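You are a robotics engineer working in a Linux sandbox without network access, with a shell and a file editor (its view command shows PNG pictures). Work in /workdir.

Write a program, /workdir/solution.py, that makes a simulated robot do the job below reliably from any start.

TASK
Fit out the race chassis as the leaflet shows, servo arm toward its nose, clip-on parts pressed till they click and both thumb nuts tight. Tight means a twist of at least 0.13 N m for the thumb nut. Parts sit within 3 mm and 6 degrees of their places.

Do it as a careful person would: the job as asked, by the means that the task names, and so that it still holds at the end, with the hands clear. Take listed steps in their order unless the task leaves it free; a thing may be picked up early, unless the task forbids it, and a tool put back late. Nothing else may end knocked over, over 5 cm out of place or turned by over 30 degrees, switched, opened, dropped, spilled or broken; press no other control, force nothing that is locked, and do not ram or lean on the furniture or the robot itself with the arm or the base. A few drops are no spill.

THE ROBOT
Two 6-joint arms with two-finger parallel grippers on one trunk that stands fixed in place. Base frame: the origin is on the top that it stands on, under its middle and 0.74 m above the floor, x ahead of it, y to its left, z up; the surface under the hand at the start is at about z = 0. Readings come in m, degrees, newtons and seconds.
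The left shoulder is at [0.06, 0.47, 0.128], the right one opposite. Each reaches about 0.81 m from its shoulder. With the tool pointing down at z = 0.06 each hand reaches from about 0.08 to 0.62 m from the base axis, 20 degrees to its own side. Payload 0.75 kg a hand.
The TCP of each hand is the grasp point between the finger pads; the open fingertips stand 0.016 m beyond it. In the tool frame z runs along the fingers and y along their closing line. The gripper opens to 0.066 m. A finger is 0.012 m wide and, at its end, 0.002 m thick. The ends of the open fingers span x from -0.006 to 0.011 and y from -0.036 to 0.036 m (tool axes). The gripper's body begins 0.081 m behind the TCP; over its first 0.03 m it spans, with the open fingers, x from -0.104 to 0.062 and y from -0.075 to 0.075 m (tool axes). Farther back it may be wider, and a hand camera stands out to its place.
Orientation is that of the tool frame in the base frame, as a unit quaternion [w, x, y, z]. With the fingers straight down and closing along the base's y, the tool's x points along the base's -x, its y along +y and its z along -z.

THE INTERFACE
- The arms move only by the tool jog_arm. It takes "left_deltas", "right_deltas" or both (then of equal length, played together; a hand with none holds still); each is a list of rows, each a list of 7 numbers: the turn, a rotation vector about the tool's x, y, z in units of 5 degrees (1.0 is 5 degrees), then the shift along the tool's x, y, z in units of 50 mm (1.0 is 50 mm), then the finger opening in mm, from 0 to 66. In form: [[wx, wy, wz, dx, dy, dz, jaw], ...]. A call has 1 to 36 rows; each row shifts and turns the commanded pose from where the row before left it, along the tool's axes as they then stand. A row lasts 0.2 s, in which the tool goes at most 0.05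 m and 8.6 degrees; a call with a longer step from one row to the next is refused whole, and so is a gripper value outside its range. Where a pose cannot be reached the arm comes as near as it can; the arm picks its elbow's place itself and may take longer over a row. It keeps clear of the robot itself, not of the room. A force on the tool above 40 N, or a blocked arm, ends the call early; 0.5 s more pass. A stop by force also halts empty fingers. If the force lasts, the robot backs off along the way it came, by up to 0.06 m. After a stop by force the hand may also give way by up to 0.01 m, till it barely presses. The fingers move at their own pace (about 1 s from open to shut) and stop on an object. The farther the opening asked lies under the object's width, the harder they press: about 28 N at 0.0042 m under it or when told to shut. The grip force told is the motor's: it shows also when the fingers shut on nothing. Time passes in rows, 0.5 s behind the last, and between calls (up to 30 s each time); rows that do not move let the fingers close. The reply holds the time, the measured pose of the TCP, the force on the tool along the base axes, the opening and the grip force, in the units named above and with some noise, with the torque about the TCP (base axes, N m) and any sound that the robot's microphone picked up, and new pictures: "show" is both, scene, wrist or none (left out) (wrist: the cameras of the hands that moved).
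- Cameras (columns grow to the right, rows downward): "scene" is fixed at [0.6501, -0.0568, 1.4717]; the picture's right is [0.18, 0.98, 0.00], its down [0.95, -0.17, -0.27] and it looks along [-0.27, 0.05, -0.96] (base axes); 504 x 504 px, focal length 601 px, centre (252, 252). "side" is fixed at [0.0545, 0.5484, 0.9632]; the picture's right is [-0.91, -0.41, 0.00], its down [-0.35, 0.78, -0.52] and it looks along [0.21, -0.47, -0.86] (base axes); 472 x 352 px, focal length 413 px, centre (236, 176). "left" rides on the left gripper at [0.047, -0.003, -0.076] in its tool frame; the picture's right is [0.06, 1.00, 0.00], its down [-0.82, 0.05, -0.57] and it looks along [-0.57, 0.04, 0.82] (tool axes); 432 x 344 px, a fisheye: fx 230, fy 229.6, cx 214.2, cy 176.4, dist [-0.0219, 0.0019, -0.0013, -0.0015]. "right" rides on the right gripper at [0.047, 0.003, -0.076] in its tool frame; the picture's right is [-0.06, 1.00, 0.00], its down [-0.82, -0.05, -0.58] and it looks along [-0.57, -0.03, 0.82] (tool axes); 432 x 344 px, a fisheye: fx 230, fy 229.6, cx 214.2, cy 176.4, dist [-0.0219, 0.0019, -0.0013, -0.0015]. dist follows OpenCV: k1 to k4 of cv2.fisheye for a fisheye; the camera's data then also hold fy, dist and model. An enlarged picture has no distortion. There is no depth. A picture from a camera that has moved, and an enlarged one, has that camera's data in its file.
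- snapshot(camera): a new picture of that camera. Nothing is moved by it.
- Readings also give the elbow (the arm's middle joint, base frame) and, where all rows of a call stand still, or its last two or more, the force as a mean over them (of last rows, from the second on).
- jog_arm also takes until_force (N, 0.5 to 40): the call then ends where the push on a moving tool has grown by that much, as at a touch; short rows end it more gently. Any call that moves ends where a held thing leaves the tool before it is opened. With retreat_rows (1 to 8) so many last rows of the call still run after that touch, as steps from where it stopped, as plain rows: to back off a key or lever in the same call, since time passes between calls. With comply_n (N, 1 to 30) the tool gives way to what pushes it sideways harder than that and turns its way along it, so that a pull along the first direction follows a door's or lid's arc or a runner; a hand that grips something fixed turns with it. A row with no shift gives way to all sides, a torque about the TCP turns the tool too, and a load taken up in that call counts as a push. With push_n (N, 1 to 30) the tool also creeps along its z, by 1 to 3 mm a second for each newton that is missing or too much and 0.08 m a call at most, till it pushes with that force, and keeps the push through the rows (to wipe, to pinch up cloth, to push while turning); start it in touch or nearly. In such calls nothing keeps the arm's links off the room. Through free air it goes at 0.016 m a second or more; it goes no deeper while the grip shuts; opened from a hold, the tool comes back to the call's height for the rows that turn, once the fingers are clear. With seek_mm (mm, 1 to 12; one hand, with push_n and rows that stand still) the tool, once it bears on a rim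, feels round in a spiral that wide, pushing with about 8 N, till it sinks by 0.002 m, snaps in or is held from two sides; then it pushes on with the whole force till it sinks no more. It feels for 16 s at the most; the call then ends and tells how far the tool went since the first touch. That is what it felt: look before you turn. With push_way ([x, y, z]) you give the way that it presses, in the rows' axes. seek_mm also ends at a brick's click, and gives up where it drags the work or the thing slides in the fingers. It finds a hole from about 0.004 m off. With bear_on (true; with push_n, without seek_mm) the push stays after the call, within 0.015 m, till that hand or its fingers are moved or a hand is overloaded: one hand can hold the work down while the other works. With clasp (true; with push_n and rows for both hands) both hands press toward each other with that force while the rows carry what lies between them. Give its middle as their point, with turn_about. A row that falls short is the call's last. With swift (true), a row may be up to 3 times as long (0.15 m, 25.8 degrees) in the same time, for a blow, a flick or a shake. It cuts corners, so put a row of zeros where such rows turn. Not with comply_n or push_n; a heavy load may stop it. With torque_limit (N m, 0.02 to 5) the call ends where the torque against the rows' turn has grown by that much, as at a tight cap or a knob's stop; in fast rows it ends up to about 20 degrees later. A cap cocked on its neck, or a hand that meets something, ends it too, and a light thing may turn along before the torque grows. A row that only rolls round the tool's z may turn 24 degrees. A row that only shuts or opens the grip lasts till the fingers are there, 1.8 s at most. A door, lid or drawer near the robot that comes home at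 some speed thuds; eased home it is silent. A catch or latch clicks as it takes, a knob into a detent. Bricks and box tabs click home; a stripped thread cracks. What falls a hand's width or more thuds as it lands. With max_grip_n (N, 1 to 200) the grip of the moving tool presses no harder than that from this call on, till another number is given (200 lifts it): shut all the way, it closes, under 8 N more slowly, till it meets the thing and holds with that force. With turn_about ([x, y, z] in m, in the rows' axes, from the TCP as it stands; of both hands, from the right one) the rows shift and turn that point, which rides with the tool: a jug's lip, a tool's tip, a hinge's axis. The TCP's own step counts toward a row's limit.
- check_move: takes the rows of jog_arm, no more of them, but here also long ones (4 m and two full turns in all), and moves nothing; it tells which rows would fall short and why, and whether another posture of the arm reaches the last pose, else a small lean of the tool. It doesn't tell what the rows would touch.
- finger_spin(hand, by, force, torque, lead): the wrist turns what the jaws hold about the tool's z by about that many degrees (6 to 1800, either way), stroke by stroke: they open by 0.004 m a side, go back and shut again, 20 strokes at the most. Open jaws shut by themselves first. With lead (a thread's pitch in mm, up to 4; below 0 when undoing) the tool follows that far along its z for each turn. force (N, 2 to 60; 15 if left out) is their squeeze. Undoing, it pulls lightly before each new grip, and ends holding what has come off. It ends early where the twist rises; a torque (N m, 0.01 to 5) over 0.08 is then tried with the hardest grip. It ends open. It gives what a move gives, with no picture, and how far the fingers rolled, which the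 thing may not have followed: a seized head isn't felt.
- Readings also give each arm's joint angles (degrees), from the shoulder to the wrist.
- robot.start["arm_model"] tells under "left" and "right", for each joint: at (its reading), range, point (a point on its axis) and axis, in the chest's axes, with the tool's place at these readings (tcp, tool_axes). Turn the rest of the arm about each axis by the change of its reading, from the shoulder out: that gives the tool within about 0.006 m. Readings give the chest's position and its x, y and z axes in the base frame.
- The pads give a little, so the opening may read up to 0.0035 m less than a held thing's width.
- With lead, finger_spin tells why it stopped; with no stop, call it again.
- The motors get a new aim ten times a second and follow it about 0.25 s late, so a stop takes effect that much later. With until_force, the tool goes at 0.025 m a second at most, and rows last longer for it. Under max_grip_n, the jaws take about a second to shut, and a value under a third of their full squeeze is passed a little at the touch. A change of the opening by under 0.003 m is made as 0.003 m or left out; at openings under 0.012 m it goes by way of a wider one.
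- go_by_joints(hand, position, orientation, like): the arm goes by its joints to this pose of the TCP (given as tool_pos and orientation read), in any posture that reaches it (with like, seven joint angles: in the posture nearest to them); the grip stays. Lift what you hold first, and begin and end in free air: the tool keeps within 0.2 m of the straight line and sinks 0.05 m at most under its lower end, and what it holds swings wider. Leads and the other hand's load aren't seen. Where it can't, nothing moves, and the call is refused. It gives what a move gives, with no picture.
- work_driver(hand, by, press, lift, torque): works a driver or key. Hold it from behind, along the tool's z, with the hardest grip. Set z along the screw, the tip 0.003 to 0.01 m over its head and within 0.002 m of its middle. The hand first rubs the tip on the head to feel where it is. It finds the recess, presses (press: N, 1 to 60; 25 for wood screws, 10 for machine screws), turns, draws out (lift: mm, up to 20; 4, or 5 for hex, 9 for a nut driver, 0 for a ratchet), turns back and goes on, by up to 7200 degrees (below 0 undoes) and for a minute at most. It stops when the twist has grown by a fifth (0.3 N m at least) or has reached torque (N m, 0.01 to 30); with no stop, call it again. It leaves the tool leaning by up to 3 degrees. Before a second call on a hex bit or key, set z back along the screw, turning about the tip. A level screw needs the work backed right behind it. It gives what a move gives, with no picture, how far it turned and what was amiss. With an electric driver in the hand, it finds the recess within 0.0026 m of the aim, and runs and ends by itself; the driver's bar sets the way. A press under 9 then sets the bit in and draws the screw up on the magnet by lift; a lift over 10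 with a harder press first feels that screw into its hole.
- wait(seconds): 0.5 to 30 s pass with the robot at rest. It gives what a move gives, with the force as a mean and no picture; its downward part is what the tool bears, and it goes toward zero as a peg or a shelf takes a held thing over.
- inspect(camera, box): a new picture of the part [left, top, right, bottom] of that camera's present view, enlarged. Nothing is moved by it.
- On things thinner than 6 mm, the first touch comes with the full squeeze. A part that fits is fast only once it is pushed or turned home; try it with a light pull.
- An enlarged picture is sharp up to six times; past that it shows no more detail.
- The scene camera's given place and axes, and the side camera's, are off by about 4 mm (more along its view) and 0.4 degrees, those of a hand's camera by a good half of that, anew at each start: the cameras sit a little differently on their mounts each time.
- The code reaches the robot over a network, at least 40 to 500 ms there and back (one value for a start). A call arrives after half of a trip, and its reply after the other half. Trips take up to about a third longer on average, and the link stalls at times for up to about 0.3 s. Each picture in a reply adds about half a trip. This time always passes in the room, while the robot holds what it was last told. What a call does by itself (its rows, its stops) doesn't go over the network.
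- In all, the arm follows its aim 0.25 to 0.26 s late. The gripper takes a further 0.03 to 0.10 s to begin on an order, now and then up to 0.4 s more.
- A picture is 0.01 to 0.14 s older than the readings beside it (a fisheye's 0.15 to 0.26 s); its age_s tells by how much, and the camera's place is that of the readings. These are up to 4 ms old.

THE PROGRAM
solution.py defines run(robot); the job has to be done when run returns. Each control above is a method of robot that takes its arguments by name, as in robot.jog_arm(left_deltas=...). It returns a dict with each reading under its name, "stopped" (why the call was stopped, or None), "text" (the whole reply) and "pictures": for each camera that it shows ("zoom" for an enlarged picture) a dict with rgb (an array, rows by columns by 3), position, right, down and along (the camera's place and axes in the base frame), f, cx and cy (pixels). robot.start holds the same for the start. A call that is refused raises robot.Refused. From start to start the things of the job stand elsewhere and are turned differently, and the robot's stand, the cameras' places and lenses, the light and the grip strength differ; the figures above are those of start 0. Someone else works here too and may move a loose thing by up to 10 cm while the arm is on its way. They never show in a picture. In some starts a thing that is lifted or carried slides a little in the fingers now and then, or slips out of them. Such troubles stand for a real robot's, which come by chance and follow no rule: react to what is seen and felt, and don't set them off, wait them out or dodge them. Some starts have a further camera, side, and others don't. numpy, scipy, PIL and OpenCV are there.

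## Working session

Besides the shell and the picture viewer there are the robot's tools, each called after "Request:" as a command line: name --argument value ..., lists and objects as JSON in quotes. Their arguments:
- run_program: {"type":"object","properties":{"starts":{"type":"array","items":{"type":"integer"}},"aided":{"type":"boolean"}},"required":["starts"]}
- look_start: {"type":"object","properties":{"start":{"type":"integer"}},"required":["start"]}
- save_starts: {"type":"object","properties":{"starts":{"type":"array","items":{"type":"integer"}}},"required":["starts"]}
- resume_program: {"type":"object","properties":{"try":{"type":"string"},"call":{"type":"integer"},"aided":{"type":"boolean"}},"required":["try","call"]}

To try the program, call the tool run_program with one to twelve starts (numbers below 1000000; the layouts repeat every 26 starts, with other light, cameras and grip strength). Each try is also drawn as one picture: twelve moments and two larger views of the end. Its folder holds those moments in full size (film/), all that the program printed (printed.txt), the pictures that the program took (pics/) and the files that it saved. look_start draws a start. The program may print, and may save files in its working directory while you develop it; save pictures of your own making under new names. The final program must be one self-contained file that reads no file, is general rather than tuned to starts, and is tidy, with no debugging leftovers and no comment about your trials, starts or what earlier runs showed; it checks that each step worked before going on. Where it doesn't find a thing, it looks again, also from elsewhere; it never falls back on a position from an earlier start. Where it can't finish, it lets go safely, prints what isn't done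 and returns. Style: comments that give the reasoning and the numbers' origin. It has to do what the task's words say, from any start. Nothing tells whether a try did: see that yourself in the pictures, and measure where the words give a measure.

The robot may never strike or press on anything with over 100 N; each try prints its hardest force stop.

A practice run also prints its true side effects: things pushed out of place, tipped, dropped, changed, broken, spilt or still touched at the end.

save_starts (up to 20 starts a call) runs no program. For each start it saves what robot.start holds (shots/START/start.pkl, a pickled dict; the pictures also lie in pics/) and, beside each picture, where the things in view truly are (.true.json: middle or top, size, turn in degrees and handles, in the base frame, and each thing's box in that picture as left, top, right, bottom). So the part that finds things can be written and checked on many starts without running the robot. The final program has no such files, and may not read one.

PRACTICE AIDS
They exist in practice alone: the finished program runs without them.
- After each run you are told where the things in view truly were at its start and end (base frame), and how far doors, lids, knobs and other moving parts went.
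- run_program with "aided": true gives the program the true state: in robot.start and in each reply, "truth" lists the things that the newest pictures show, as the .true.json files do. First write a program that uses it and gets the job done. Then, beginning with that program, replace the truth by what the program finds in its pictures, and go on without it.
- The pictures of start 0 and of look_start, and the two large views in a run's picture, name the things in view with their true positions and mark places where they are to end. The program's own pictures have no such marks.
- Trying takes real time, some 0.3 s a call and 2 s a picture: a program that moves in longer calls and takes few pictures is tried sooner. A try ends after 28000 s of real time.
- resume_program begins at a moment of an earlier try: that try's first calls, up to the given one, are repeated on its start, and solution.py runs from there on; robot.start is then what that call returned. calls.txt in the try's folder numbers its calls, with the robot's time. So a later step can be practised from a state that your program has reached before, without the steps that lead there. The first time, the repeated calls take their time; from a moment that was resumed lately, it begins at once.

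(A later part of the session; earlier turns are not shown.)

```bash
cd /workdir; cat src/d_vision.py src/e_spotting.py
```

```text
# ----------------------------------------------------------------------------
# Fitting shapes to pictures
# ----------------------------------------------------------------------------

class Picture:
    """An enlarged picture, and the pose of its camera in some working frame."""

    def __init__(self, data, frame):
        self.rgb, self.f, self.frame = data['rgb'], data['f'], frame
        self.centre = np.array([data['cx'], data['cy']]) - 0.5
        self.size = self.rgb.shape[1::-1]
        self._slopes, self._nearness = {}, {}

    def project(self, points):
        local = apply(inv(self.frame), points)
        return local[..., :2] / np.maximum(local[..., 2:], 1.0) * self.f + self.centre

    def ray(self, pixel):
        pixel = np.asarray(pixel, float)
        local = np.concatenate([(pixel - self.centre) / self.f, np.ones_like(pixel[..., :1])], -1)
        return unit(local) @ self.frame[:3, :3].T

    def holds(self, pixels, margin=3):
        return ((pixels >= margin) & (pixels < np.subtract(self.size, margin + 1))).all(-1)

    def overhead(self, middle, size, grain):
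        """The picture as if its camera looked straight down: size mm round a point, grain mm a pixel."""
        eye, count = self.frame[:3, 3], int(size / grain)
        centre = count / 2 + (eye - middle)[:2] * (1, -1) / grain
        plan = Picture({'rgb': np.empty((count, count, 3)), 'f': (eye[2] - middle[2]) / grain,
                        'cx': centre[0], 'cy': centre[1]}, shift(*eye) @ turn(X * 180))
        pixels = self.project(eye + 100 * plan.ray(np.stack(np.meshgrid(range(count), range(count)), -1)))
        plan.rgb = sample(self.rgb, np.clip(pixels, 0, np.subtract(self.size, 1)))
        return plan

    def on_level(self, pixels, height):
        """The points at this height that the pixels show."""
        eye, ray = self.frame[:3, 3], self.ray(pixels)
        return eye + ray * (height - eye[2]) / np.minimum(ray[..., 2:], -0.05)

    def slopes(self, blur):
        """Colour slopes to the right and downward, in grey levels for a whole step."""
        if blur not in self._slopes:
            smooth = cv2.GaussianBlur(self.rgb.astype(np.float32), (0, 0), blur)
            gain = math.hypot(blur, 0.8) * math.sqrt(2 * math.pi) / 8
            self._slopes[blur] = [cv2.Sobel(smooth, cv2.CV_32F, dx, 1 - dx, scale=gain)
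                                  for dx in (1, 0)]
        return self._slopes[blur]

    def nearness(self, kind, scale):
        """For 16 ways of leaving a face of this kind: how near each pixel is to such an edge.

        The maps are shrunk by scale, and an edge counts for about three of their pixels.
        """
        if (kind, scale) not in self._nearness:
            small = cv2.resize(self.rgb.astype(np.float32), None, None, 1 / scale, 1 / scale, cv2.INTER_AREA)
            right, down = (cv2.Sobel(small, cv2.CV_32F, dx, 1 - dx, scale=0.25) for dx in (1, 0))
            maps = []
            for a in np.arange(16) * np.pi / 8:
                nx, ny = math.cos(a), math.sin(a)
                rise, skew = right * nx + down * ny, right * ny - down * nx
                size = np.maximum((rise ** 2).mean(2) - 3 * (skew ** 2).mean(2), 0)
                size *= np.where(rise @ LEAVING[kind] < 0, 0.03, 1)
                strength = size / (size + 22 ** 2)
                spread = [cv2.dilate(strength, np.ones((n, n))) * w for n, w in [(1, 1), (3, 0.85), (5, 0.5)]]
                maps.append(np.pad(np.max(spread, 0), 1))
            self._nearness[kind, scale] = np.array(maps)
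        return self._nearness[kind, scale]


def sample(image, pixels):
    pixels = pixels.astype(np.float32)
    return cv2.remap(image, pixels[..., 0], pixels[..., 1], cv2.INTER_LINEAR)


def visible_edges(shape, T, picture, others=(), stride=1):
    """Indices of the edge samples that the picture should show; others: (shape, pose) in the way."""
    eye = apply(inv(T), picture.frame[:3, 3])
    which = np.arange(0, len(shape.point), stride)
    place, _, _, faces = shape.edge_points(eye, which)
    keep = faces & picture.holds(picture.project(apply(T, place)))
    which, place = which[keep], place[keep]
    keep = ~shape.hides(eye, place + unit(eye - place) * 0.3)
    for other, at in others:
        to_other = inv(at) @ T
        keep[keep] = ~other.hides(apply(to_other, eye), apply(to_other, place[keep]), grow=0.6)
    return which[keep]


def project_edges(shape, T, picture, which):
    """Each sample's pixel, its outward normal there, whether it is on an outline, and its rates.

    Rates: pixels across the edge for each degree of turn about the middle and each mm of shift.
    """
    place, across, outline, _ = shape.edge_points(apply(inv(T), picture.frame[:3, 3]), which)
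    place, across = apply(T, place), across @ T[:3, :3].T
    pixel = picture.project(place)
    along = unit(picture.project(place + 0.1 * shape.along[which] @ T[:3, :3].T) - pixel)
    normal = along[:, ::-1] * (1, -1)
    outward = ((picture.project(place + 0.1 * across) - pixel) * normal).sum(1)
    push = across * (np.abs(outward) / 0.1)[:, None]
    rates = np.c_[np.cross(place - apply(T, shape.middle), push) * math.radians(1), push]
    return pixel, normal * np.where(outward < 0, -1, 1)[:, None], outline, rates


class Edges:
    """The edges that a picture shows within reach (pixels) of a shape's edge samples."""

    def __init__(self, shape, T, picture, which, reach, drift=(0, 0)):
        self.pixel, self.normal, self.outline, self.rates = project_edges(shape, T, picture, which)
        self.pixel += drift
        self.share = shape.share[which]

        blur = 0.8 if reach < 7 else 1.4 if reach < 16 else 2.2
        step = blur / 0.8 * 0.75
        offsets = np.arange(-math.ceil(reach / step) - 1, math.ceil(reach / step) + 2) * step
        line = self.pixel[:, None] + offsets[:, None] * self.normal[:, None]
        right, down = (sample(s, line) for s in picture.slopes(blur))
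        nx, ny = self.normal[:, 0, None, None], self.normal[:, 1, None, None]
        rise, skew = right * nx + down * ny, right * ny - down * nx
        # Steps that run more than 30 degrees off the edge's own way belong to something else.
        size = np.sqrt(np.maximum((rise ** 2).mean(2) - 3 * (skew ** 2).mean(2), 0))
        wanted = np.array([LEAVING[c] for c in shape.colour[which]])
        wanted *= (self.outline | shape.is_mark[which])[:, None]
        size *= np.where((rise * wanted[:, None]).sum(2) < 0, 0.25, 1)
        before, size, after = size[:, :-2], size[:, 1:-1], size[:, 2:]
        peak = (size > before) & (size >= after) & picture.holds(line[:, 1:-1], 2)
        bend = np.minimum(before + after - 2 * size, -1e-6)
        self.offset = offsets[1:-1] + np.clip((before - after) / (2 * bend), -1, 1) * step
        # Grain stays under 5 grey levels; from about 30 on a step is surely an edge.
        self.strength = peak * size ** 2 / (size ** 2 + 18 ** 2) * (size > 4)
        self.strength *= np.sqrt(size / np.maximum(size.max(1, keepdims=True), 1))

    def match(self, moved, spread):
        """Each sample's likely offset and its weight, were the samples moved so far."""
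        near = self.strength * np.exp(-0.5 * ((self.offset - moved[:, None]) / spread) ** 2)
        total = near.sum(1)
        return (near * self.offset).sum(1) / (total + 1e-9), self.share * total / (total + 0.1)


class Fit:
    """A pose, how well the edges pin it down, and the share of so many samples that found an edge."""

    def __init__(self, T, information, support, count):
        self.T, self.information, self.support, self.count = T, information, support, count


def fit(shape, T, pictures, reach, doubt, others=(), stride=1, least=2.5):
    """Moves a shape from T onto the edges in the pictures, looking ever less far (reach, pixels).

    doubt: how far off T may be (3 turns, 3 shifts). Views from different postures disagree
    by up to 1.5 mm, so each of several pictures may also drift sideways by itself.
    """
    prior, unknowns = T, 6 + 2 * len(pictures)
    drift_doubt = [(0.5 if len(pictures) > 1 else 1e-3) * p.f / length(apply(T, shape.middle) - p.frame[:3, 3])
                   for p in pictures]
    stiffness = np.diag(np.r_[doubt, np.repeat(drift_doubt, 2)] ** -2.0)
    drifts = np.zeros((len(pictures), 2))
    while True:
        sets = []
        for k, picture in enumerate(pictures):
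            which = visible_edges(shape, T, picture, others, stride)
            if len(which):
                edges = Edges(shape, T, picture, which, reach, drifts[k])
                sets.append((edges, np.c_[edges.rates, np.kron(np.eye(len(pictures))[k], edges.normal)]))
        if not sets:
            return Fit(T, np.zeros((6, 6)), 0.0, 0)
        away, step = np.r_[gap(T, prior, shape.middle), drifts.ravel()], np.zeros(unknowns)
        for spread in np.geomspace(reach / 2, max(reach / 4.5, 0.7), 8):
            information, pull = np.zeros((unknowns, unknowns)), np.zeros(unknowns)
            for edges, rates in sets:
                offset, weight = edges.match(rates @ step, spread)
                # Neighbouring samples err alike, so each counts as if it were 3 spreads off.
                weighted = rates.T * weight * stride / (3 * spread) ** 2
                information += weighted @ rates
                pull += weighted @ offset
            step = np.linalg.solve(information + stiffness, pull - stiffness @ away)
        T = nudge(T, step[:6], apply(T, shape.middle))
        drifts += step[6:].reshape(-1, 2)
        if reach <= least:
            count = sum(edges.share.sum() for edges, _ in sets)
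            found = sum(edges.match(rates @ step, 0.8)[1].sum() for edges, rates in sets)
            return Fit(T, information[:6, :6], found / count, count * stride)
        reach = max(least, reach * 0.6)


def search(shape, poses, shifts, pictures, coarse, others=(), stride=2, keep=4):
    """Tries every pose with every shift; returns the best few that differ, with their scores.

    coarse: the size of a pixel (mm) at which the pictures are compared.
    """
    found = []
    for T in poses:
        total, count = np.zeros(len(shifts)), 1e-9
        for picture in pictures:
            which = visible_edges(shape, T, picture, others, stride)
            if len(which) < 5:
                continue
            pixel, normal, outline, _ = project_edges(shape, T, picture, which)
            middle = apply(T, shape.middle)
            local = apply(inv(picture.frame), middle)
            scale = max(1, round(2 * coarse * picture.f / local[2]) / 2)
            # A shift moves the outline as a whole and makes it grow or shrink.
            grown = local[2] / apply(inv(picture.frame), middle + shifts)[:, 2]
            at = picture.project(middle + shifts) + (pixel - picture.project(middle))[:, None] * grown[:, None]
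            at = ((at + 0.5) / scale + 1).astype(int)
            way = np.round(np.arctan2(normal[:, 1], normal[:, 0]) * 8 / np.pi).astype(int) % 16
            kinds = np.where(outline | shape.is_mark[which], shape.colour[which], 'any')
            for kind in set(kinds):
                maps, those = picture.nearness(kind, scale), kinds == kind
                x, y = (np.clip(at[those, :, k], 0, maps.shape[2 - k] - 1) for k in (0, 1))
                total += shape.share[which[those]] @ maps[way[those, None], y, x]
            count += shape.share[which].sum()
        found.append((total.max() / count, shift(*shifts[total.argmax()]) @ T))
    best = []
    for score, T in sorted(found, key=lambda f: -f[0]):
        if len(best) < keep and all(shape.apart(T, U) > 3 * coarse for _, U in best):
            best.append((score, T))
    return best


def grid(*ranges):
    return np.array(list(itertools.product(*ranges)), float)


def steps(reach, step):
    return np.arange(-math.floor(reach / step), math.floor(reach / step) + 1) * step


def slide(shape, T, picture, point, reach):
    """T, swung about the camera by up to reach pixels, so that its edges best meet the picture's."""
    which = visible_edges(shape, T, picture, stride=3)
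    if not len(which):
        return T
    pixel, normal, outline, _ = project_edges(shape, T, picture, which)
    shifts = grid(steps(reach, 3), steps(reach, 3))
    right, down = (sample(s, pixel[:, None] + shifts) for s in picture.slopes(2.2))
    nx, ny = normal[:, 0, None, None], normal[:, 1, None, None]
    rise, skew = right * nx + down * ny, right * ny - down * nx
    size = np.maximum((rise ** 2).mean(2) - 3 * (skew ** 2).mean(2), 0)
    wanted = np.array([LEAVING[c] for c in shape.colour[which]]) * (outline | shape.is_mark[which])[:, None]
    size *= (rise * wanted[:, None]).sum(2) >= 0
    best = shifts[(shape.share[which] @ (size / (size + 30 ** 2))).argmax()]
    eye = picture.frame[:3, 3]
    a, b = unit(point - eye), picture.ray(picture.project(point) + best)
    return nudge(T, np.r_[unit(np.cross(a, b)) * angle(a, b), 0, 0, 0], eye)
# ----------------------------------------------------------------------------
# Spotting parts by their colours
# ----------------------------------------------------------------------------

# Middle hue, its range either way, and least saturation; the boards' wood has hue 30 to 45.
HUES = {'red': (0, 13, 0.5), 'yellow': (55, 10, 0.6), 'green': (140, 35, 0.36),
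        'blue': (222, 20, 0.4), 'purple': (278, 28, 0.3)}


def colour_masks(picture, grain):
    """Where the picture (grain mm a pixel) shows each of the kit's colours."""
    def disk(mm):
        return cv2.getStructuringElement(cv2.MORPH_ELLIPSE, (2 * round(mm / grain / 2) + 1,) * 2)

    smooth = cv2.GaussianBlur(picture.rgb.astype(np.float32), (0, 0), 0.8)
    hue, saturation, value = cv2.split(cv2.cvtColor(smooth, cv2.COLOR_RGB2HSV))
    # Grain gives very dark pixels any hue, so a colour also needs 14 grey levels of chroma.
    masks = {name: (np.abs(wrap(hue - middle)) < reach) & (saturation > least) & (saturation * value > 14)
             for name, (middle, reach, least) in HUES.items()}
    masks = {name: cv2.morphologyEx(np.uint8(mask), cv2.MORPH_CLOSE, disk(4)) for name, mask in masks.items()}
    # What is grey or black stands out by its edges from the ground, which is smooth and wide.
    rough = np.hypot(*picture.slopes(1.2)).max(2) > 16 + 0.06 * value
    rough = cv2.morphologyEx(np.uint8(rough), cv2.MORPH_CLOSE, disk(3))
    count, labels, stats, _ = cv2.connectedComponentsWithStats(1 - rough, connectivity=4)
    bright = np.bincount(labels.ravel(), value.ravel(), count) / np.maximum(stats[:, 4], 1) > 0.5 * np.median(value)
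    ground = (stats[:, 4] * grain ** 2 > 500) & bright & (np.arange(count) > 0)
    coloured = cv2.dilate(sum(masks[name] for name in ('red', 'yellow', 'green', 'blue')), disk(4))
    masks['grey'] = np.uint8(~ground[labels] & (coloured == 0))
    return {name: cv2.morphologyEx(mask, cv2.MORPH_OPEN, disk({'grey': 13, 'yellow': 7}.get(name, 2.5)))
            for name, mask in masks.items()}


class Spot:
    """A patch of one colour: its middle, and the area (mm2) within its outline."""

    def __init__(self, colour, place, area, whole, picture):
        self.colour, self.place, self.area, self.whole, self.picture = colour, place, area, whole, picture


def spots_in(picture, hidden, height):
    """The coloured patches in a picture; hidden marks the pixels that don't count."""
    grain = length(picture.on_level(np.divide(picture.size, 2), height) - picture.frame[:3, 3]) / picture.f
    clear = cv2.erode(np.uint8(~hidden), np.ones((5, 5)), borderValue=0)
    spots = []
    for colour, mask in colour_masks(picture, grain).items():
        for outline in cv2.findContours(mask * ~hidden, cv2.RETR_EXTERNAL, cv2.CHAIN_APPROX_NONE)[0]:
            x, y = outline[:, 0].T
            hull = picture.on_level(cv2.convexHull(outline)[:, 0], height)
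            moments = cv2.moments(hull[:, :2].astype(np.float32))
            if moments['m00'] > 60:
                place = np.array([moments['m10'], moments['m01'], height * moments['m00']]) / moments['m00']
                spots.append(Spot(colour, place, moments['m00'], clear[y, x].all(), picture))
    return spots


def silhouette(picture, things, grow=0):
    """The pixels that these things cover; each is a shape with its pose."""
    mask = np.zeros(picture.size[::-1], np.uint8)
    for shape, T in things:
        for solid in shape.solids:
            corners = apply(T, solid.corners + solid.rounding * np.sign(solid.corners - solid.corners.mean(0)))
            if apply(inv(picture.frame), corners)[:, 2].max() > 10:
                cv2.fillConvexPoly(mask, cv2.convexHull(picture.project(corners).round().astype(np.int32)), 1)
    return cv2.dilate(mask, np.ones((2 * grow + 1,) * 2)) > 0


def lying(part, attitudes, point, step):
    """The poses in which a part, in any of these attitudes and headings, lies under a point."""
    poses = []
    for attitude in attitudes:
        # Upright or overturned, a part repeats itself within a turn.
        span = 360 / part.repeats if abs(attitude[2, 2]) > 0.999 else 360
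        count = math.ceil(math.radians(span) * part.shape.radius / step)
        poses += [resting(part, turn(Z * span * k / count) @ attitude, point[:2]) for k in range(count)]
    return poses


def weight_of(seen):
    """The edges found beyond what chance would give. Parts seldom lie upside down."""
    return seen.count * (seen.support - 0.3) * (1 + 0.2 * min(0.0, seen.T[2, 2]))


def refit(part, T, pictures, others):
    stride = max(1, round(part.shape.radius / 30))
    return fit(part.shape, T, pictures, 18, (10, 10, 10, 5, 5, 5), others, stride)


def lettering(T, pictures):
    """How much redder the battery's label is at its maker's name than diagonally opposite."""
    name = grid(np.arange(-33, 13), np.arange(10, 15), [24.8])
    redness = 0.0
    for picture, sign in itertools.product(pictures, (1, -1)):
        rgb = sample(picture.rgb, picture.project(apply(T, name * (sign, sign, 1)))[None]).mean((0, 1))
        redness += sign * (rgb[0] - rgb[1])
    return redness


def which_way(part, T, pictures, others):
    """A box has the same outline when it is turned round or over; only its marks tell.

    Returns the best fit, and whether another way round fits nearly as well.
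    """
    fits = [refit(part, T @ twin, pictures, others) for twin in part.twins]
    if part.name == 'battery':
        # Its terminals are too faint to tell its ends apart.
        fits = [f for f in fits if f.T[2, 2] < 0.5 or lettering(f.T, pictures) > 0] or fits
    best, *rest = sorted(fits, key=weight_of, reverse=True)
    return best, any(weight_of(f) > 0.88 * weight_of(best) for f in rest)


def recognise(part, pictures, point, reach, others, levels, stages):
    """Fits of a part that lies within reach of a point, in these stages of its attitudes."""
    shape, fits = part.shape, []
    coarse, stride = 0.55 + shape.radius / 70, max(2, round(shape.radius / 12))
    shifts = grid(steps(reach, 1.6 * coarse), steps(reach, 1.6 * coarse), levels)
    for attitudes, step in part.attitudes[stages]:
        poses = lying(part, attitudes, point, step * coarse)
        found = search(shape, poses, shifts, pictures, coarse, others, stride)
        fits += [refit(part, T, pictures, others) for _, T in found]
        if max(fits, key=weight_of).support > part.clear + 0.15:
            break
    return fits
```

```bash
cd /workdir; cat src/f_arm.py src/g_calibration.py
```

```text
# ----------------------------------------------------------------------------
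# The arms
# ----------------------------------------------------------------------------

# Lengths of the links, from robot.start["arm_model"].
UPPER_ARM, FOREARM, WRIST = np.array([59.55, 0, 300]), 300.0, 199.8
# The joints' ranges less a margin; the elbow also keeps 16 degrees away from full stretch.
JOINTS_LOW = np.array([-165, -98, 27, -110, 8, -168])
JOINTS_HIGH = np.array([165, 66, 170, 110, 122, 168])
# Torque for each degree that a joint trails its aim (N m), from pressing on the table.
JOINT_STIFFNESS = np.radians([43, 265, 227, 10.4, 37, 10.4])
OPEN = 66.0
TIP = np.array([0, 0, 16.0])
# At this height of the TCP a held part passes 20 mm over the chassis' rear tower.
TRAVEL_HEIGHT = 170.0


class Stopped(Exception):
    """A move ended before its last row."""


def upright(yaw):
    """The tool's turn with the fingers straight down; at yaw 0 the camera is on the robot's side."""
    return turn(Z * yaw) @ turn(Y * 180)


class Arm:
    """One arm. Its readings differ from the true joints by offsets that are found by sight."""

    def __init__(self, robot, name):
        self.robot, self.name, self.side = robot, name, -1 if name == 'left' else 1
        start = robot.start
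        self.shoulder = 1000 * np.add(start['arm_model'][name]['point'][1], start['chest position'])
        self.offsets = np.zeros(6)
        self.lens = start['pictures'][name]
        axes = np.c_[self.lens['right'], self.lens['down'], self.lens['along']]
        camera = pose(Rotation.from_matrix(axes).as_matrix(), np.multiply(self.lens['position'], 1000))
        self.mount = inv(self.read_pose(start)) @ camera
        self.told_mount = self.mount.copy()
        self.take_in(start)
        self.aim, self.jaw, self.in_step = self.reading.copy(), OPEN, False
        self.trim, self.heard = np.zeros((2, 6)), ''

    # Kinematics

    def chain(self, q):
        """The tool's pose, and a point on each joint's axis with the axis itself."""
        T, points, axes = shift(*self.shoulder), [], []
        spin = Z * self.side
        links = [(0, 0, 0), (0, 0, 0), UPPER_ARM, (0, 0, FOREARM), (0, 0, 0), (0, 0, 0)]
        for link, axis, degrees in zip(links, [spin, Y, Y, spin, Y, spin], q):
            T = T @ shift(*link) @ turn(axis * degrees)
            points.append(T[:3, 3])
            axes.append(T[:3, :3] @ axis)
        return T @ shift(z=WRIST), np.array(points), np.array(axes)

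    def place(self, q):
        return self.chain(q)[0]

    def rates(self, q, point=(0, 0, 0)):
        """Turn and shift of a point of the tool for one degree of each joint."""
        T, points, axes = self.chain(q)
        return np.c_[axes, np.cross(axes, apply(T, point) - points) * math.radians(1)].T

    def solve(self, T, slack=0.0):
        """The joints, elbow up, that give this pose; None if it is out of reach."""
        x, y, z = apply(T, (0, 0, -WRIST)) - self.shoulder
        reach, upper = math.hypot(x, y, z), length(UPPER_ARM)
        bend = (reach ** 2 - upper ** 2 - FOREARM ** 2) / (2 * upper * FOREARM)
        if abs(bend) >= 1:
            return None
        kink = math.degrees(math.atan2(UPPER_ARM[0], UPPER_ARM[2]))
        rise = math.acos((reach ** 2 + upper ** 2 - FOREARM ** 2) / (2 * reach * upper))
        waist = math.degrees(math.atan2(y, x))
        shoulder = math.degrees(math.atan2(math.hypot(x, y), z) - rise) - kink
        elbow = math.degrees(math.acos(bend)) + kink
        W = inv(turn(Z * waist) @ turn(Y * (shoulder + elbow))) @ T
        roll, pitch, twist = np.degrees([math.atan2(W[1, 2], W[0, 2]), math.acos(min(W[2, 2], 1)),
                                         math.atan2(W[2, 1], -W[2, 0])])
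        q = np.array([waist * self.side, shoulder, elbow, roll * self.side, pitch, twist * self.side])
        return q if (q > JOINTS_LOW - slack).all() and (q < JOINTS_HIGH + slack).all() else None

    # Readings

    def read_pose(self, reply):
        w, x, y, z = reply[self.name + '_orientation']
        return pose(Rotation.from_quat([x, y, z, w]).as_matrix(),
                    np.multiply(reply[self.name + '_tool_pos'], 1000))

    def take_in(self, reply):
        # The joints are told to 0.1 degree only; the tool's pose gives the next digit.
        q = np.delete(reply[self.name + '_joint angles'], 2)
        J = self.rates(q) / 0.04
        error = gap(self.read_pose(reply), self.place(q)) / 0.04
        self.reading = q + np.linalg.solve(J.T @ J + np.eye(6) / 0.04 ** 2, J.T @ error)
        self.width = 1000 * reply[self.name + '_gripper_width']
        self.reply = reply

    @property
    def joints(self):
        return self.reading + self.offsets

    @property
    def tool(self):
        return self.place(self.joints)

    @property
    def eye(self):
        return self.tool @ self.mount

    # Sight

    def zoom(self, point, size):
        """An enlarged picture of about size mm round a point."""
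        lens, local = self.lens, apply(inv(self.eye), point)
        off_axis = math.radians(angle(local, Z))
        off_axis *= np.polyval([*lens['dist'][::-1], 1], off_axis ** 2)
        pixel = (lens['cx'], lens['cy']) + lens['f'] * off_axis * unit(local[:2])
        height, width = lens['rgb'].shape[:2]
        half = np.clip(lens['f'] * math.atan2(size / 2, length(local)), width / 12, height / 2)
        pixel = np.clip(pixel, half, (width - half, height - half))
        reply = self.robot.inspect(camera=self.name, box=[int(v) for v in (*pixel - half, *pixel + half)])
        return Picture(reply['pictures']['zoom'], self.eye)

    def viewpoint(self, point, distance, yaw, slant):
        """The tool pose that shows a point in the clear, just ahead of the open fingers.

        The line of sight runs slant degrees from straight down, toward the heading yaw.
        """
        sight = turn(Y * -16)[:3, 2]
        T = upright(yaw) @ turn(Y * (16 - slant))
        return shift(*(point - apply(T, self.mount[:3, 3] + sight * distance))) @ T

    # Moves

    def call(self, control, **arguments):
        reply = getattr(self.robot, control)(**arguments)
        self.take_in(reply)
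        self.heard += reply.get('heard') or ''
        return reply

    def fall_in_step(self):
        """Rows add up from the robot's own last command; an absolute move makes that known."""
        aim = np.clip(self.reading + self.lead(self.joints).mean(0), JOINTS_LOW, JOINTS_HIGH)
        T = self.place(aim)
        x, y, z, w = Rotation.from_matrix(T[:3, :3]).as_quat()
        self.call('go_by_joints', hand=self.name, position=(T[:3, 3] / 1000).tolist(),
                  orientation=[float(v) for v in (w, x, y, z)], like=np.insert(aim, 2, 0).tolist())
        self.aim, self.in_step = aim, True

    def play(self, aims, jaw=None, hold=0, **options):
        """Leads the aim through these joint readings, in rows that jog_arm takes."""
        self.jaw = self.jaw if jaw is None else float(np.clip(jaw, 0, OPEN))
        steps, q, T = [], self.aim, self.place(self.aim)
        pending = list(aims)
        pending += (pending[-1:] or [q]) * hold
        while pending:
            T_next = self.place(pending[0])
            step = inv(T) @ T_next
            if length(step[:3, 3]) > 49 or length(turn_of(step)) > 8.5:
                pending.insert(0, (q + pending[0]) / 2)
                continue
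            q, T = pending.pop(0), T_next
            steps.append((q, [*(turn_of(step) / 5), *(step[:3, 3] / 50), self.jaw]))
        for first in range(0, len(steps), 36):
            batch = steps[first:first + 36]
            rows = [[float(v) for v in row] for _, row in batch]
            reply = self.call('jog_arm', **{self.name + '_deltas': rows}, **options)
            self.aim = batch[-1][0].copy()
            if reply['stopped'] or 'out of reach' in reply['text']:
                self.aim, self.in_step = self.reading.copy(), False
                raise Stopped(reply['stopped'] or 'out of reach')

    def lead(self, q):
        """How far the aim has to lie from joints that are falling (row 0) or rising (row 1).

        Measured by rocking each joint: the shoulder's sag and friction grow with the reach.
        """
        reach = length(apply(self.place(q), (0, 0, -WRIST))[:2] - self.shoulder[:2])
        sag = np.array([0, 0.06 - 0.0031 * reach, -0.3, 0, 0, 0])
        friction = np.array([0.15, 0.35 + 0.0019 * reach, 0.38, 0.15, 0.19, 0.1])
        return np.array([sag - friction, sag + friction]) + self.trim

    def aim_for(self, q, q_before):
        """The aim that brings the joints from q_before to q against their friction."""
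        rising = (1 + np.clip((q - q_before) / 0.05, -1, 1)) / 2
        low, high = self.lead(q)
        return q - self.offsets + low + (high - low) * rising

    def learn_lead(self, asked):
        """Notes how far each joint that was asked to move, in free air, trails its aim."""
        surplus = self.aim - self.reading - self.lead(self.joints)
        if np.abs(surplus).min(0).max() > 2:
            # That is more than friction: the robot's command isn't what it is taken to be.
            self.aim, self.in_step = self.reading.copy(), False
            raise Stopped('the arm fell behind')
        surplus = np.clip(surplus, -0.6, 0.6)
        for j in np.flatnonzero(np.abs(asked) > 0.05):
            k = int(asked[j] > 0)
            self.trim[k, j] += 0.4 * surplus[k, j]
            self.trim[1 - k, j] += 0.15 * surplus[k, j]

    def follow(self, path, jaw=None, hold=1, free=True):
        path = [self.joints] + path
        # The way that each joint goes is judged over the last few rows.
        aims = [self.aim_for(q, path[max(0, k - 3)]) for k, q in enumerate(path[1:])]
        # The robot may leave out steps of under half a degree; a brief roll makes it take them.
        self.play(aims[:-1] + [aims[-1] + (0, 0, 0, 0, 0, 1.2), aims[-1]], jaw, hold)
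        if free:
            self.learn_lead(path[-1] - path[max(0, len(path) - 5)])

    def line(self, T, start=None, pace=12.0):
        """Joints along the straight line to T, at most pace mm or half as many degrees apart."""
        start = self.tool if start is None else start
        step = gap(T, start)
        count = math.ceil(max(length(step[3:]), 2 * length(step[:3]), 0.1) / pace)
        path = [self.solve(nudge(start, step * k / count, start[:3, 3]), slack=6)
                for k in range(1, count + 1)]
        if any(q is None for q in path):
            raise Stopped('out of reach')
        return path

    def glide(self, T, pace=12.0, jaw=None, hold=1, free=True):
        """Moves the tool along a straight line to T."""
        self.follow(self.line(T, pace=pace), jaw, hold, free)

    def settle(self, T, point=TIP, within=0.5, tries=8):
        """Works off what friction has left of the way to T, judged at a point of the tool."""
        trim = self.trim.copy()
        for _ in range(tries):
            error = gap(T, self.tool, point)
            if length(error[3:5]) < within and abs(error[5]) < 2.5 * within and length(error[:3]) < 0.7:
                return
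            self.glide(T)
        if length(gap(T, self.tool, point)[3:]) > 2:
            # Something is in the way, and what seemed to be friction was contact.
            self.trim = trim

    def raised(self, T, height, pivot=(0, 0, 0)):
        """T lifted to this height; where that is out of reach, the tool leans outward."""
        T = shift(z=max(0.0, height - T[2, 3])) @ T
        axis = np.cross(unit((T[:3, 3] - self.shoulder) * (1, 1, 0)), Z)
        for lean in itertools.chain(range(0, 50, 2), range(-2, -30, -2)):
            leaning = nudge(T, np.r_[axis * lean, 0, 0, 0], apply(T, pivot))
            if self.solve(leaning) is not None:
                return leaning
        raise Stopped('out of reach')

    def lift(self, height):
        self.glide(self.raised(self.tool, self.tool[2, 3] + height), pace=6, free=False)

    def standing(self, tip, roll):
        """The tool as upright as the reach allows, its tips at a point and its last joint at roll."""
        bearing = math.degrees(math.atan2(*(tip - self.shoulder)[1::-1]))
        for lean in range(50):
            T = shift(*tip) @ upright(bearing) @ turn(Y * -lean) @ shift(*-TIP)
            if self.solve(T) is not None:
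                return T @ turn(Z * roll)
        return shift(*tip)

    def travel(self, T, jaw=None, height=TRAVEL_HEIGHT):
        """Goes up to a safe height, across, and straight down to T."""
        if self.tool[2, 3] < height - 10:
            self.glide(self.raised(self.tool, height), pace=20, hold=0, free=False)
        if not self.in_step:
            self.fall_in_step()
        over = self.raised(T, height)
        start, sweep = self.joints, self.solve(over) - self.joints
        count = math.ceil(np.abs(sweep / (3, 3, 4, 5, 5, 7)).max()) + 2
        path = [start + sweep * (1 - math.cos(math.pi * k / count)) / 2 for k in range(1, count + 1)]
        # Joints that turn evenly may let the tool dip on the way.
        path = [q if self.place(q)[2, 3] > height - 10 else self.solve(self.raised(self.place(q), height - 10))
                for q in path]
        self.follow(path, jaw, hold=2)
        if T[2, 3] < over[2, 3] - 0.1:
            self.glide(T, pace=15, hold=2)

    def yield_to(self, q, force, point):
        """How far the joints give when a point of the tool presses with this force (N, base axes)."""
        torque = self.rates(q, point)[3:].T @ force / math.radians(1) / 1000
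        return torque / JOINT_STIFFNESS

    def press(self, T, force, point, pace=3.0):
        """Moves on to T, and there builds up a downward force at a point of the tool.

        The aims allow for each joint's give, so that the push has no sideways part.
        """
        path = [self.joints] + self.line(T, pace=pace)
        aims = [self.aim_for(q, path[0]) for q in path[1:]]
        aims[-1] = self.aim_for(path[-1], self.solve(shift(z=4) @ T, slack=10))
        give, steps = self.yield_to(path[-1], -Z * force, point), math.ceil(force / 4)
        self.play(aims + [aims[-1] + give * (k + 1) / steps for k in range(steps)], hold=1)

    def ease(self):
        """Takes the load off the joints, so that the hand doesn't spring when it lets go."""
        self.play([self.reading + self.lead(self.joints).mean(0)], hold=1)

    def roll(self, to):
        """Turns the last joint alone, clockwise from above; returns the twist against that (N m)."""
        self.play([np.r_[self.aim[:5], to * self.side - self.offsets[5]]], hold=2)
        return -float(np.dot(self.reply[self.name + '_ft_torque'], self.read_pose(self.reply)[:3, 2]))

    def set_jaw(self, jaw):
        self.play([self.aim], jaw, hold=2)
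# ----------------------------------------------------------------------------
# Calibration: the chassis serves as the target for both hand cameras.
# ----------------------------------------------------------------------------

CHASSIS_HEIGHT = 28.0
# Heading, slant, distance, and how far to the arm's own side: they move every joint widely.
CALIBRATION_VIEWS = [(-45, 35, 290, 0), (-100, 30, 290, 0), (0, 30, 290, 20), (40, 25, 280, 70),
                     (-60, 50, 330, 0), (-150, 25, 280, 60), (-60, 15, 270, 80), (-20, 35, 380, 50)]


def calibrate(arms, chassis, middle, sightings):
    """Fits the arms' joint offsets, their cameras' mounts and the chassis' pose to all sightings.

    A sighting: (arm, joint readings, the chassis in the camera's frame, the fit's information).
    """
    for _ in range(4):
        # Priors: the task's figures for joints and cameras; the chassis lies level on its jig.
        doubt = np.r_[0.15, 0.15, 99, 999, 999, 0.5,
                      np.tile([1, 1, 1, 2, 2, 4] + [0.3] * 3 + [2.5] * 3, 2)]
        away = np.r_[np.degrees(np.cross(Z, chassis[:3, 2])), 0, 0, chassis[2, 3] - CHASSIS_HEIGHT,
                     np.ravel([(arm.offsets, gap(arm.mount, arm.told_mount)) for arm in arms])]
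        normal, pull = np.diag(doubt ** -2), -away / doubt ** 2
        for arm, reading, seen, information in sightings:
            q = reading + arm.offsets
            tool = arm.place(q)
            point, axes = apply(arm.mount @ seen, middle), tool[:3, :3]
            by_joints = arm.rates(q, point)
            lever = np.cross(np.eye(3), point - arm.mount[:3, 3]).T * math.radians(1)
            by_mount = np.block([[axes, 0 * axes], [axes @ lever, axes]])
            J = np.zeros((6, 30))
            first = 6 + 12 * arms.index(arm)
            J[:, :6], J[:, first:first + 12] = -np.eye(6), np.c_[by_joints, by_mount]
            scatter = (np.linalg.inv(information + 1e-3 * np.eye(6)) + 0.04 ** 2 * by_joints @ by_joints.T
                       + np.diag(np.square([0.1] * 3 + [0.25] * 3)))
            error, weight = gap(tool @ arm.mount @ seen, chassis, middle), np.linalg.inv(scatter)
            # A sighting that disagrees with the rest counts for less.
            weight /= 1 + math.sqrt(error @ weight @ error / 6) / 3
            normal += J.T @ weight @ J
            pull -= J.T @ weight @ error
        step = np.linalg.solve(normal, pull)
        chassis = nudge(chassis, step[:6], apply(chassis, middle))
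        for arm, (offsets, mount) in zip(arms, step[6:].reshape(2, 2, 6)):
            arm.offsets = arm.offsets + offsets
            arm.mount = nudge(arm.mount, mount, arm.mount[:3, 3])
    return chassis
```

```bash
cd /workdir; cat src/h_parts.py src/i_planning.py
```

```text
# ----------------------------------------------------------------------------
# The parts, their seats, and the ways to hold them
# ----------------------------------------------------------------------------

# The point between the pads, 3 mm behind the fingertips, about which a grasp leans.
PAD = np.array([0, 0, 13.0])
CUBE_TURNS = sorted((pose(R.round()) for R in Rotation.create_group('O').as_matrix()),
                    key=lambda T: (-T[2, 2], -T[0, 0]))


def grips(headings, width, heights, at=(0, 0), dislike=0.0):
    """Places for the pads, best first. At heading 0 the fingers close along the part's y."""
    return [(np.array([*at, z]), heading + flip, width, dislike + 0.4 * rank)
            for heading in headings for flip in (0, 180) for rank, z in enumerate(heights)]


def tipped(degrees, ways, repeats):
    """Attitudes tipped in so many ways, less those that a part's symmetry makes alike."""
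    return [turn(apply(turn(Z * 360 * k / ways), X) * degrees) for k in range(max(1, ways // repeats))]


class Part:
    """One part of the kit, and what is known of its whereabouts.

    patch: its colour, and the area (mm2) that it covers as seen from above.
    seat, turns: its place on the chassis, and how often it fits there in a full turn.
    entry: how far above its seat it is clear of what guides it.
    repeats: how often it looks the same in a full turn, if that differs from turns.
    clear: the share of its edges that must be found for it to count as seen.
    """

    def __init__(self, name, pieces, patch, seat, turns, entry, holds,
                 clips=False, repeats=None, clear=0.5):
        self.name, self.shape, self.entry, self.clips = name, Shape(pieces), entry, clips
        (self.colour, self.area), self.clear, self.repeats = patch, clear, repeats or turns
        self.seats = [shift(*seat) @ turn(Z * 360 * k / turns) for k in range(turns)]
        self.T, self.seat, self.last_seen, self.seen_by = None, None, None, set()
        # The clips click at 4 to 18 N, and a grip holds about 22 N. A nut's thread takes it
        # 5 mm above its seat. The wing would turn between the pads under more than a touch.
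        self.forces = (2, 6, 10, 14, 18, 21) if clips else {'nut': (2,), 'wing': (2, 4)}.get(name, (2, 7))
        self.rest = 5 if name == 'nut' else 0

        # Flat, leaning on a board's edge, and on its side; each with its step for the search.
        self.sides = tipped(90, 4, self.repeats)
        self.attitudes = [([pose()], 2.5), (tipped(20, 8, self.repeats), 4), (self.sides, 4)]
        if name == 'nut':
            self.attitudes.insert(2, (tipped(42, 1, 1), 3))
        if name == 'motor':
            self.attitudes = self.attitudes[:1]
        # The turns that leave its bounding box nearly as it is, less those that change nothing.
        size, middle = np.ptp(self.shape.corners, axis=0), shift(*self.shape.middle)
        alike = [turn(X * 90 * k) for k in range(4)] if name == 'motor' else [
            turn(Z * 90 * k) for k in range(4) if k * self.repeats % 4 == 0]
        twins = []
        for T in CUBE_TURNS:
            if (length(np.abs(apply(T, size)) - size) < 5
                    and not any(np.allclose(T, twin @ same) for twin in twins for same in alike)):
                twins.append(T)
        self.twins = [middle @ T @ inv(middle) for T in twins]
        # What is round may spin between the pads.
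        self.spins = {'servo arm': steps(16, 8), 'nut': steps(9, 4.5)}.get(name, [0])

        leans = [(*hold, lean) for hold in holds for lean in range(-150, 151, 5)]
        self.grasps = np.array([shift(*point) @ upright(heading) @ turn(Y * lean) @ shift(*-PAD)
                                for point, heading, _, _, lean in leans])
        self.widths, self.dislikes, self.leans = np.array([hold[2:] for hold in leans]).T
        self._fits = {}

    def fits_fingers(self, k):
        """Whether the hand meets the part with its fingertips alone in this grasp."""
        if k not in self._fits:
            points = apply(self.grasps[k], hand_points(self.widths[k] + 2))
            self._fits[k] = self.shape.distance(points).min() > 0.3
        return self._fits[k]


def kit():
    """The parts in the leaflet's order."""
    # On its side the servo arm rests on the tip of its lever, which then slopes by 12 degrees.
    along_lever = [hold for s in (1, -1) for hold in grips([12 * s], 32.5, [8], (-3.2 * s, 7.7), 3)]
    nuts = [Part('nut', nut_pieces(), ('green', 300), (x, 0, 28.2), 6, 12,
                 grips(range(0, 180, 15), 18.6, [7, 9]), repeats=16, clear=0.36) for x in (-60, 60)]
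    return [
        Part('speed controller', controller_pieces(), ('grey', 2300), (29, 68, 0), 2, 6,
             grips([0], 40, [12, 16]) + grips([90], 37, [12, 16])),
        Part('receiver', receiver_pieces(), ('green', 820), (-29, 68, 0), 1, 6,
             grips([0], 34, [11.5]) + grips([90], 24, [11.5])),
        Part('servo', servo_pieces(), ('grey', 1750), (0, 112, 0), 1, 12,
             grips([0], 20, [21, 27, 32]) + grips([90], 40, [17], dislike=3)),
        Part('fan', fan_pieces(), ('grey', 1350), (29, 68, 18.6), 4, 3,
             grips([0, 90], 30, [8, 9.5]) + grips([0, 90], 30, [6], dislike=2), clips=True),
        Part('cover', cover_pieces(), ('blue', 2100), (-29, 68, 0.5), 2, 17,
             grips([0], 47.7, [11, 15]) + grips([90], 37.7, [11, 15]), clips=True),
        Part('servo arm', servo_arm_pieces(), ('red', 380), (10, 112, 39.2), 1, 5,
             grips([90, 75, 105], 16, [6.5, 9]) + along_lever, clips=True, clear=0.47),
        Part('motor', motor_pieces(), ('grey', 3000), (0, -61.85, 0), 1, 12, grips([0], 36, [17.5, 20])),
        Part('heat sink', heat_sink_pieces(), ('purple', 1500), (0, -61.85, 11), 2, 22,
             grips([0], 44, [19, 25]) + grips([90], 28, [25], dislike=3), clips=True),
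        Part('battery', battery_pieces(), ('red', 4800), (0, 0, 0), 1, 8, grips([0], 47, [16, 19, 21.5])),
        Part('brace', brace_pieces(), ('grey', 4000), (0, 0, 24.8), 2, 15.5,
             grips([0], 13.5, [9.5, 11.5]) + grips([90], 43.2, [9.5], dislike=3)),
        *nuts,
        Part('wing', wing_pieces(), ('yellow', 8500), (0, -175.8, 58.6), 1, 12,
             grips([0], 2.6, [18], (0, -39.3))),
        Part('clamp', clamp_pieces(), ('blue', 880), (0, -175.8, 61.5), 2, 10,
             grips([90], 52, [7, 10]) + grips([0], 16, [8], dislike=3), clips=True),
    ]


@functools.cache
def hand_points(jaw):
    """Points on the fingers and on the gripper's body (the task's figures), in the tool frame."""
    points = []
    for finger in finger_pieces(jaw):
        low, high = finger.corners[:4], finger.corners[4:]
        for t in np.linspace(0, 1, 9 if low[0, 2] > 0 else 3):
            corners = low + t * (high - low)
            points += [corners, (corners + np.roll(corners, 1, 0)) / 2]
    points.append([(x, y, z) for x in (-104, -60, -20, 20, 62) for y in (-75, -38, 0, 38, 75)
                   for z in (-81, -111)])
    points.append([(x, y, -64) for x in (35, 62) for y in (-15, 15)])
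    return np.concatenate(points)


def clearance(points, things):
    """The least distance of points from things: pairs of shape and pose."""
    least = 99.0
    for shape, T in things:
        local = apply(inv(T), points)
        local = local[np.linalg.norm(local - shape.middle, axis=1) < shape.radius + 10]
        if len(local):
            least = min(least, shape.distance(local).min())
    return least
# ----------------------------------------------------------------------------
# Planning: which hand takes a part, how, and whether it has to be set down on the way.
# Costs have no unit; 1 is about a lean of 20 degrees at the seat.
# ----------------------------------------------------------------------------

BACK_OFF = 38.0     # from so far before a grasp, the camera sees the whole part past the fingers
EXTRA_LEG = 4.0     # the cost of setting a part down and taking it anew
COLLISION = 100.0


def resting(part, attitude, spot):
    """The pose in which a part, turned thus, lies on the table with its middle over a spot."""
    low = apply(attitude, part.shape.corners)[:, 2].min()
    return shift(*(spot - apply(attitude, part.shape.middle)[:2]), -low) @ attitude


def tilt_of(T):
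    return angle(T[:3, 2], Z)


class Station:
    """A pose of a part, with the things round it, at which a hand takes or leaves it.

    seat: the pose in the chassis' frame, if it is the part's seat.
    onward: the cost of getting from here to the seat.
    """

    def __init__(self, part, T, things, seat=None):
        self.part, self.T, self.things, self.seat = part, T, things, seat
        self.tools, self.known, self.onward = T @ part.grasps, {}, 0.0

    def lean_costs(self, arm, tools):
        """Beyond 56 degrees of lean, the gripper's body comes down to the table."""
        tilts = np.degrees(np.arccos(np.clip(-tools[..., 2, 2], -1, 1)))
        wrists = tools[..., :3, 3] - WRIST * tools[..., :3, 2] - arm.shoulder
        near = (np.linalg.norm(wrists, axis=-1) < length(UPPER_ARM) + FOREARM) & (tilts < 56)
        return np.where(near, (tilts / (30 if self.seat is None else 20)) ** 2, np.inf)

    def judge(self, arm, tool, width):
        """The cost of a tool pose for its tight spots, and the opening to come or go with."""
        q = arm.solve(tool)
        if self.seat is None:
            plays, away = (14, 7), tool @ shift(z=-20)
        else:
            plays, away = (6, 4), shift(z=self.part.entry + 6) @ tool
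        if q is None or arm.solve(away, slack=2) is None:
            return np.inf, None
        options = []
        for rank, play in enumerate(plays):
            jaw = min(OPEN, width + play)
            room = clearance(apply(tool, hand_points(jaw)), self.things)
            options.append((rank + 0.3 * max(0.0, 4 - room) ** 2 + COLLISION * (room < 0.6), jaw))
            if room > 3:
                break
        cost, jaw = min(options)
        if self.seat is None and cost < COLLISION:
            hover = apply(tool @ shift(z=-BACK_OFF), hand_points(OPEN))
            cost += COLLISION * (clearance(hover, self.things) < 2)
        # A nearly stretched elbow places the tool badly, and a wrist near its end leaves no play.
        return cost + (max(0.0, 40 - q[2]) / 10) ** 2 + (max(0.0, abs(q[5]) - 140) / 20) ** 2, jaw

    def cost(self, arm, k):
        if (arm, k) not in self.known:
            self.known[arm, k] = self.judge(arm, self.tools[k], self.part.widths[k])
        return self.known[arm, k][0]


Move = collections.namedtuple('Move', 'cost arm grasp source target', defaults=[None] * 4)


def best_move(arms, source, targets, limit=COLLISION, dislikes=0.0):
    """The cheapest way to carry a part from one station to any of the others in one grasp."""
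    part, best = source.part, Move(limit)
    rough = np.array([[target.lean_costs(arm, target.tools) + target.onward for target in targets]
                      + source.lean_costs(arm, source.tools) for arm in arms]) + part.dislikes + dislikes
    for flat in np.argsort(rough, axis=None):
        a, t, k = np.unravel_index(flat, rough.shape)
        cost = rough[a, t, k]
        if cost >= best.cost:
            break
        if part.fits_fingers(k):
            for station in (source, targets[t]):
                cost += station.cost(arms[a], k) if cost < best.cost else 0
            if cost < best.cost:
                best = Move(cost, arms[a], k, source, targets[t])
    return best


class Route:
    """The ways of a part to its seat: straight, or by way of a spot that both hands reach.

    A part on its side is stood up by taking it with a lean one way and leaving it with a
    lean the other way. If there is no room for that, it is first laid on the spot as it is.
    """

    def __init__(self, arms, part, things, chassis, spot):
        self.arms, self.part, self.things, self.spot = arms, part, things, spot
        self.seats = [Station(part, chassis @ seat, things, seat) for seat in part.seats]

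    def stages(self, attitude, further, limit):
        stations = [Station(self.part, resting(self.part, turn(Z * yaw) @ attitude, self.spot), self.things)
                    for yaw in range(0, 360, 30)]
        for station in stations:
            station.onward = EXTRA_LEG + best_move(self.arms, station, further, limit).cost
        return stations

    def uprights(self):
        return self.stages(pose(), self.seats, 8)

    def first_move(self, source, dislikes):
        best = best_move(self.arms, source, self.seats, COLLISION, dislikes)
        if best.cost > EXTRA_LEG + 1:
            best = min(best, best_move(self.arms, source, self.uprights, best.cost, dislikes), key=lambda m: m.cost)
        if best.cost > 6 * EXTRA_LEG and tilt_of(source.T) > 60:
            for attitude in self.part.sides if tilt_of(source.T) > 105 else [pose(source.T[:3, :3])]:
                sides = self.stages(attitude, self.uprights, 30)
                best = min(best, best_move(self.arms, source, sides, best.cost, dislikes), key=lambda m: m.cost)
        return best

    def destination(self, load, planned):
        """Where to take a part as it now lies in the hand: as planned, if that will still do."""
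        def cost(station):
            tool = station.T @ inv(load.T)
            return (station.onward + station.lean_costs(load.arm, tool)
                    + station.judge(load.arm, tool, load.width)[0])

        if cost(planned) < COLLISION:
            return planned
        return min([planned] + self.seats + self.uprights, key=cost)
```

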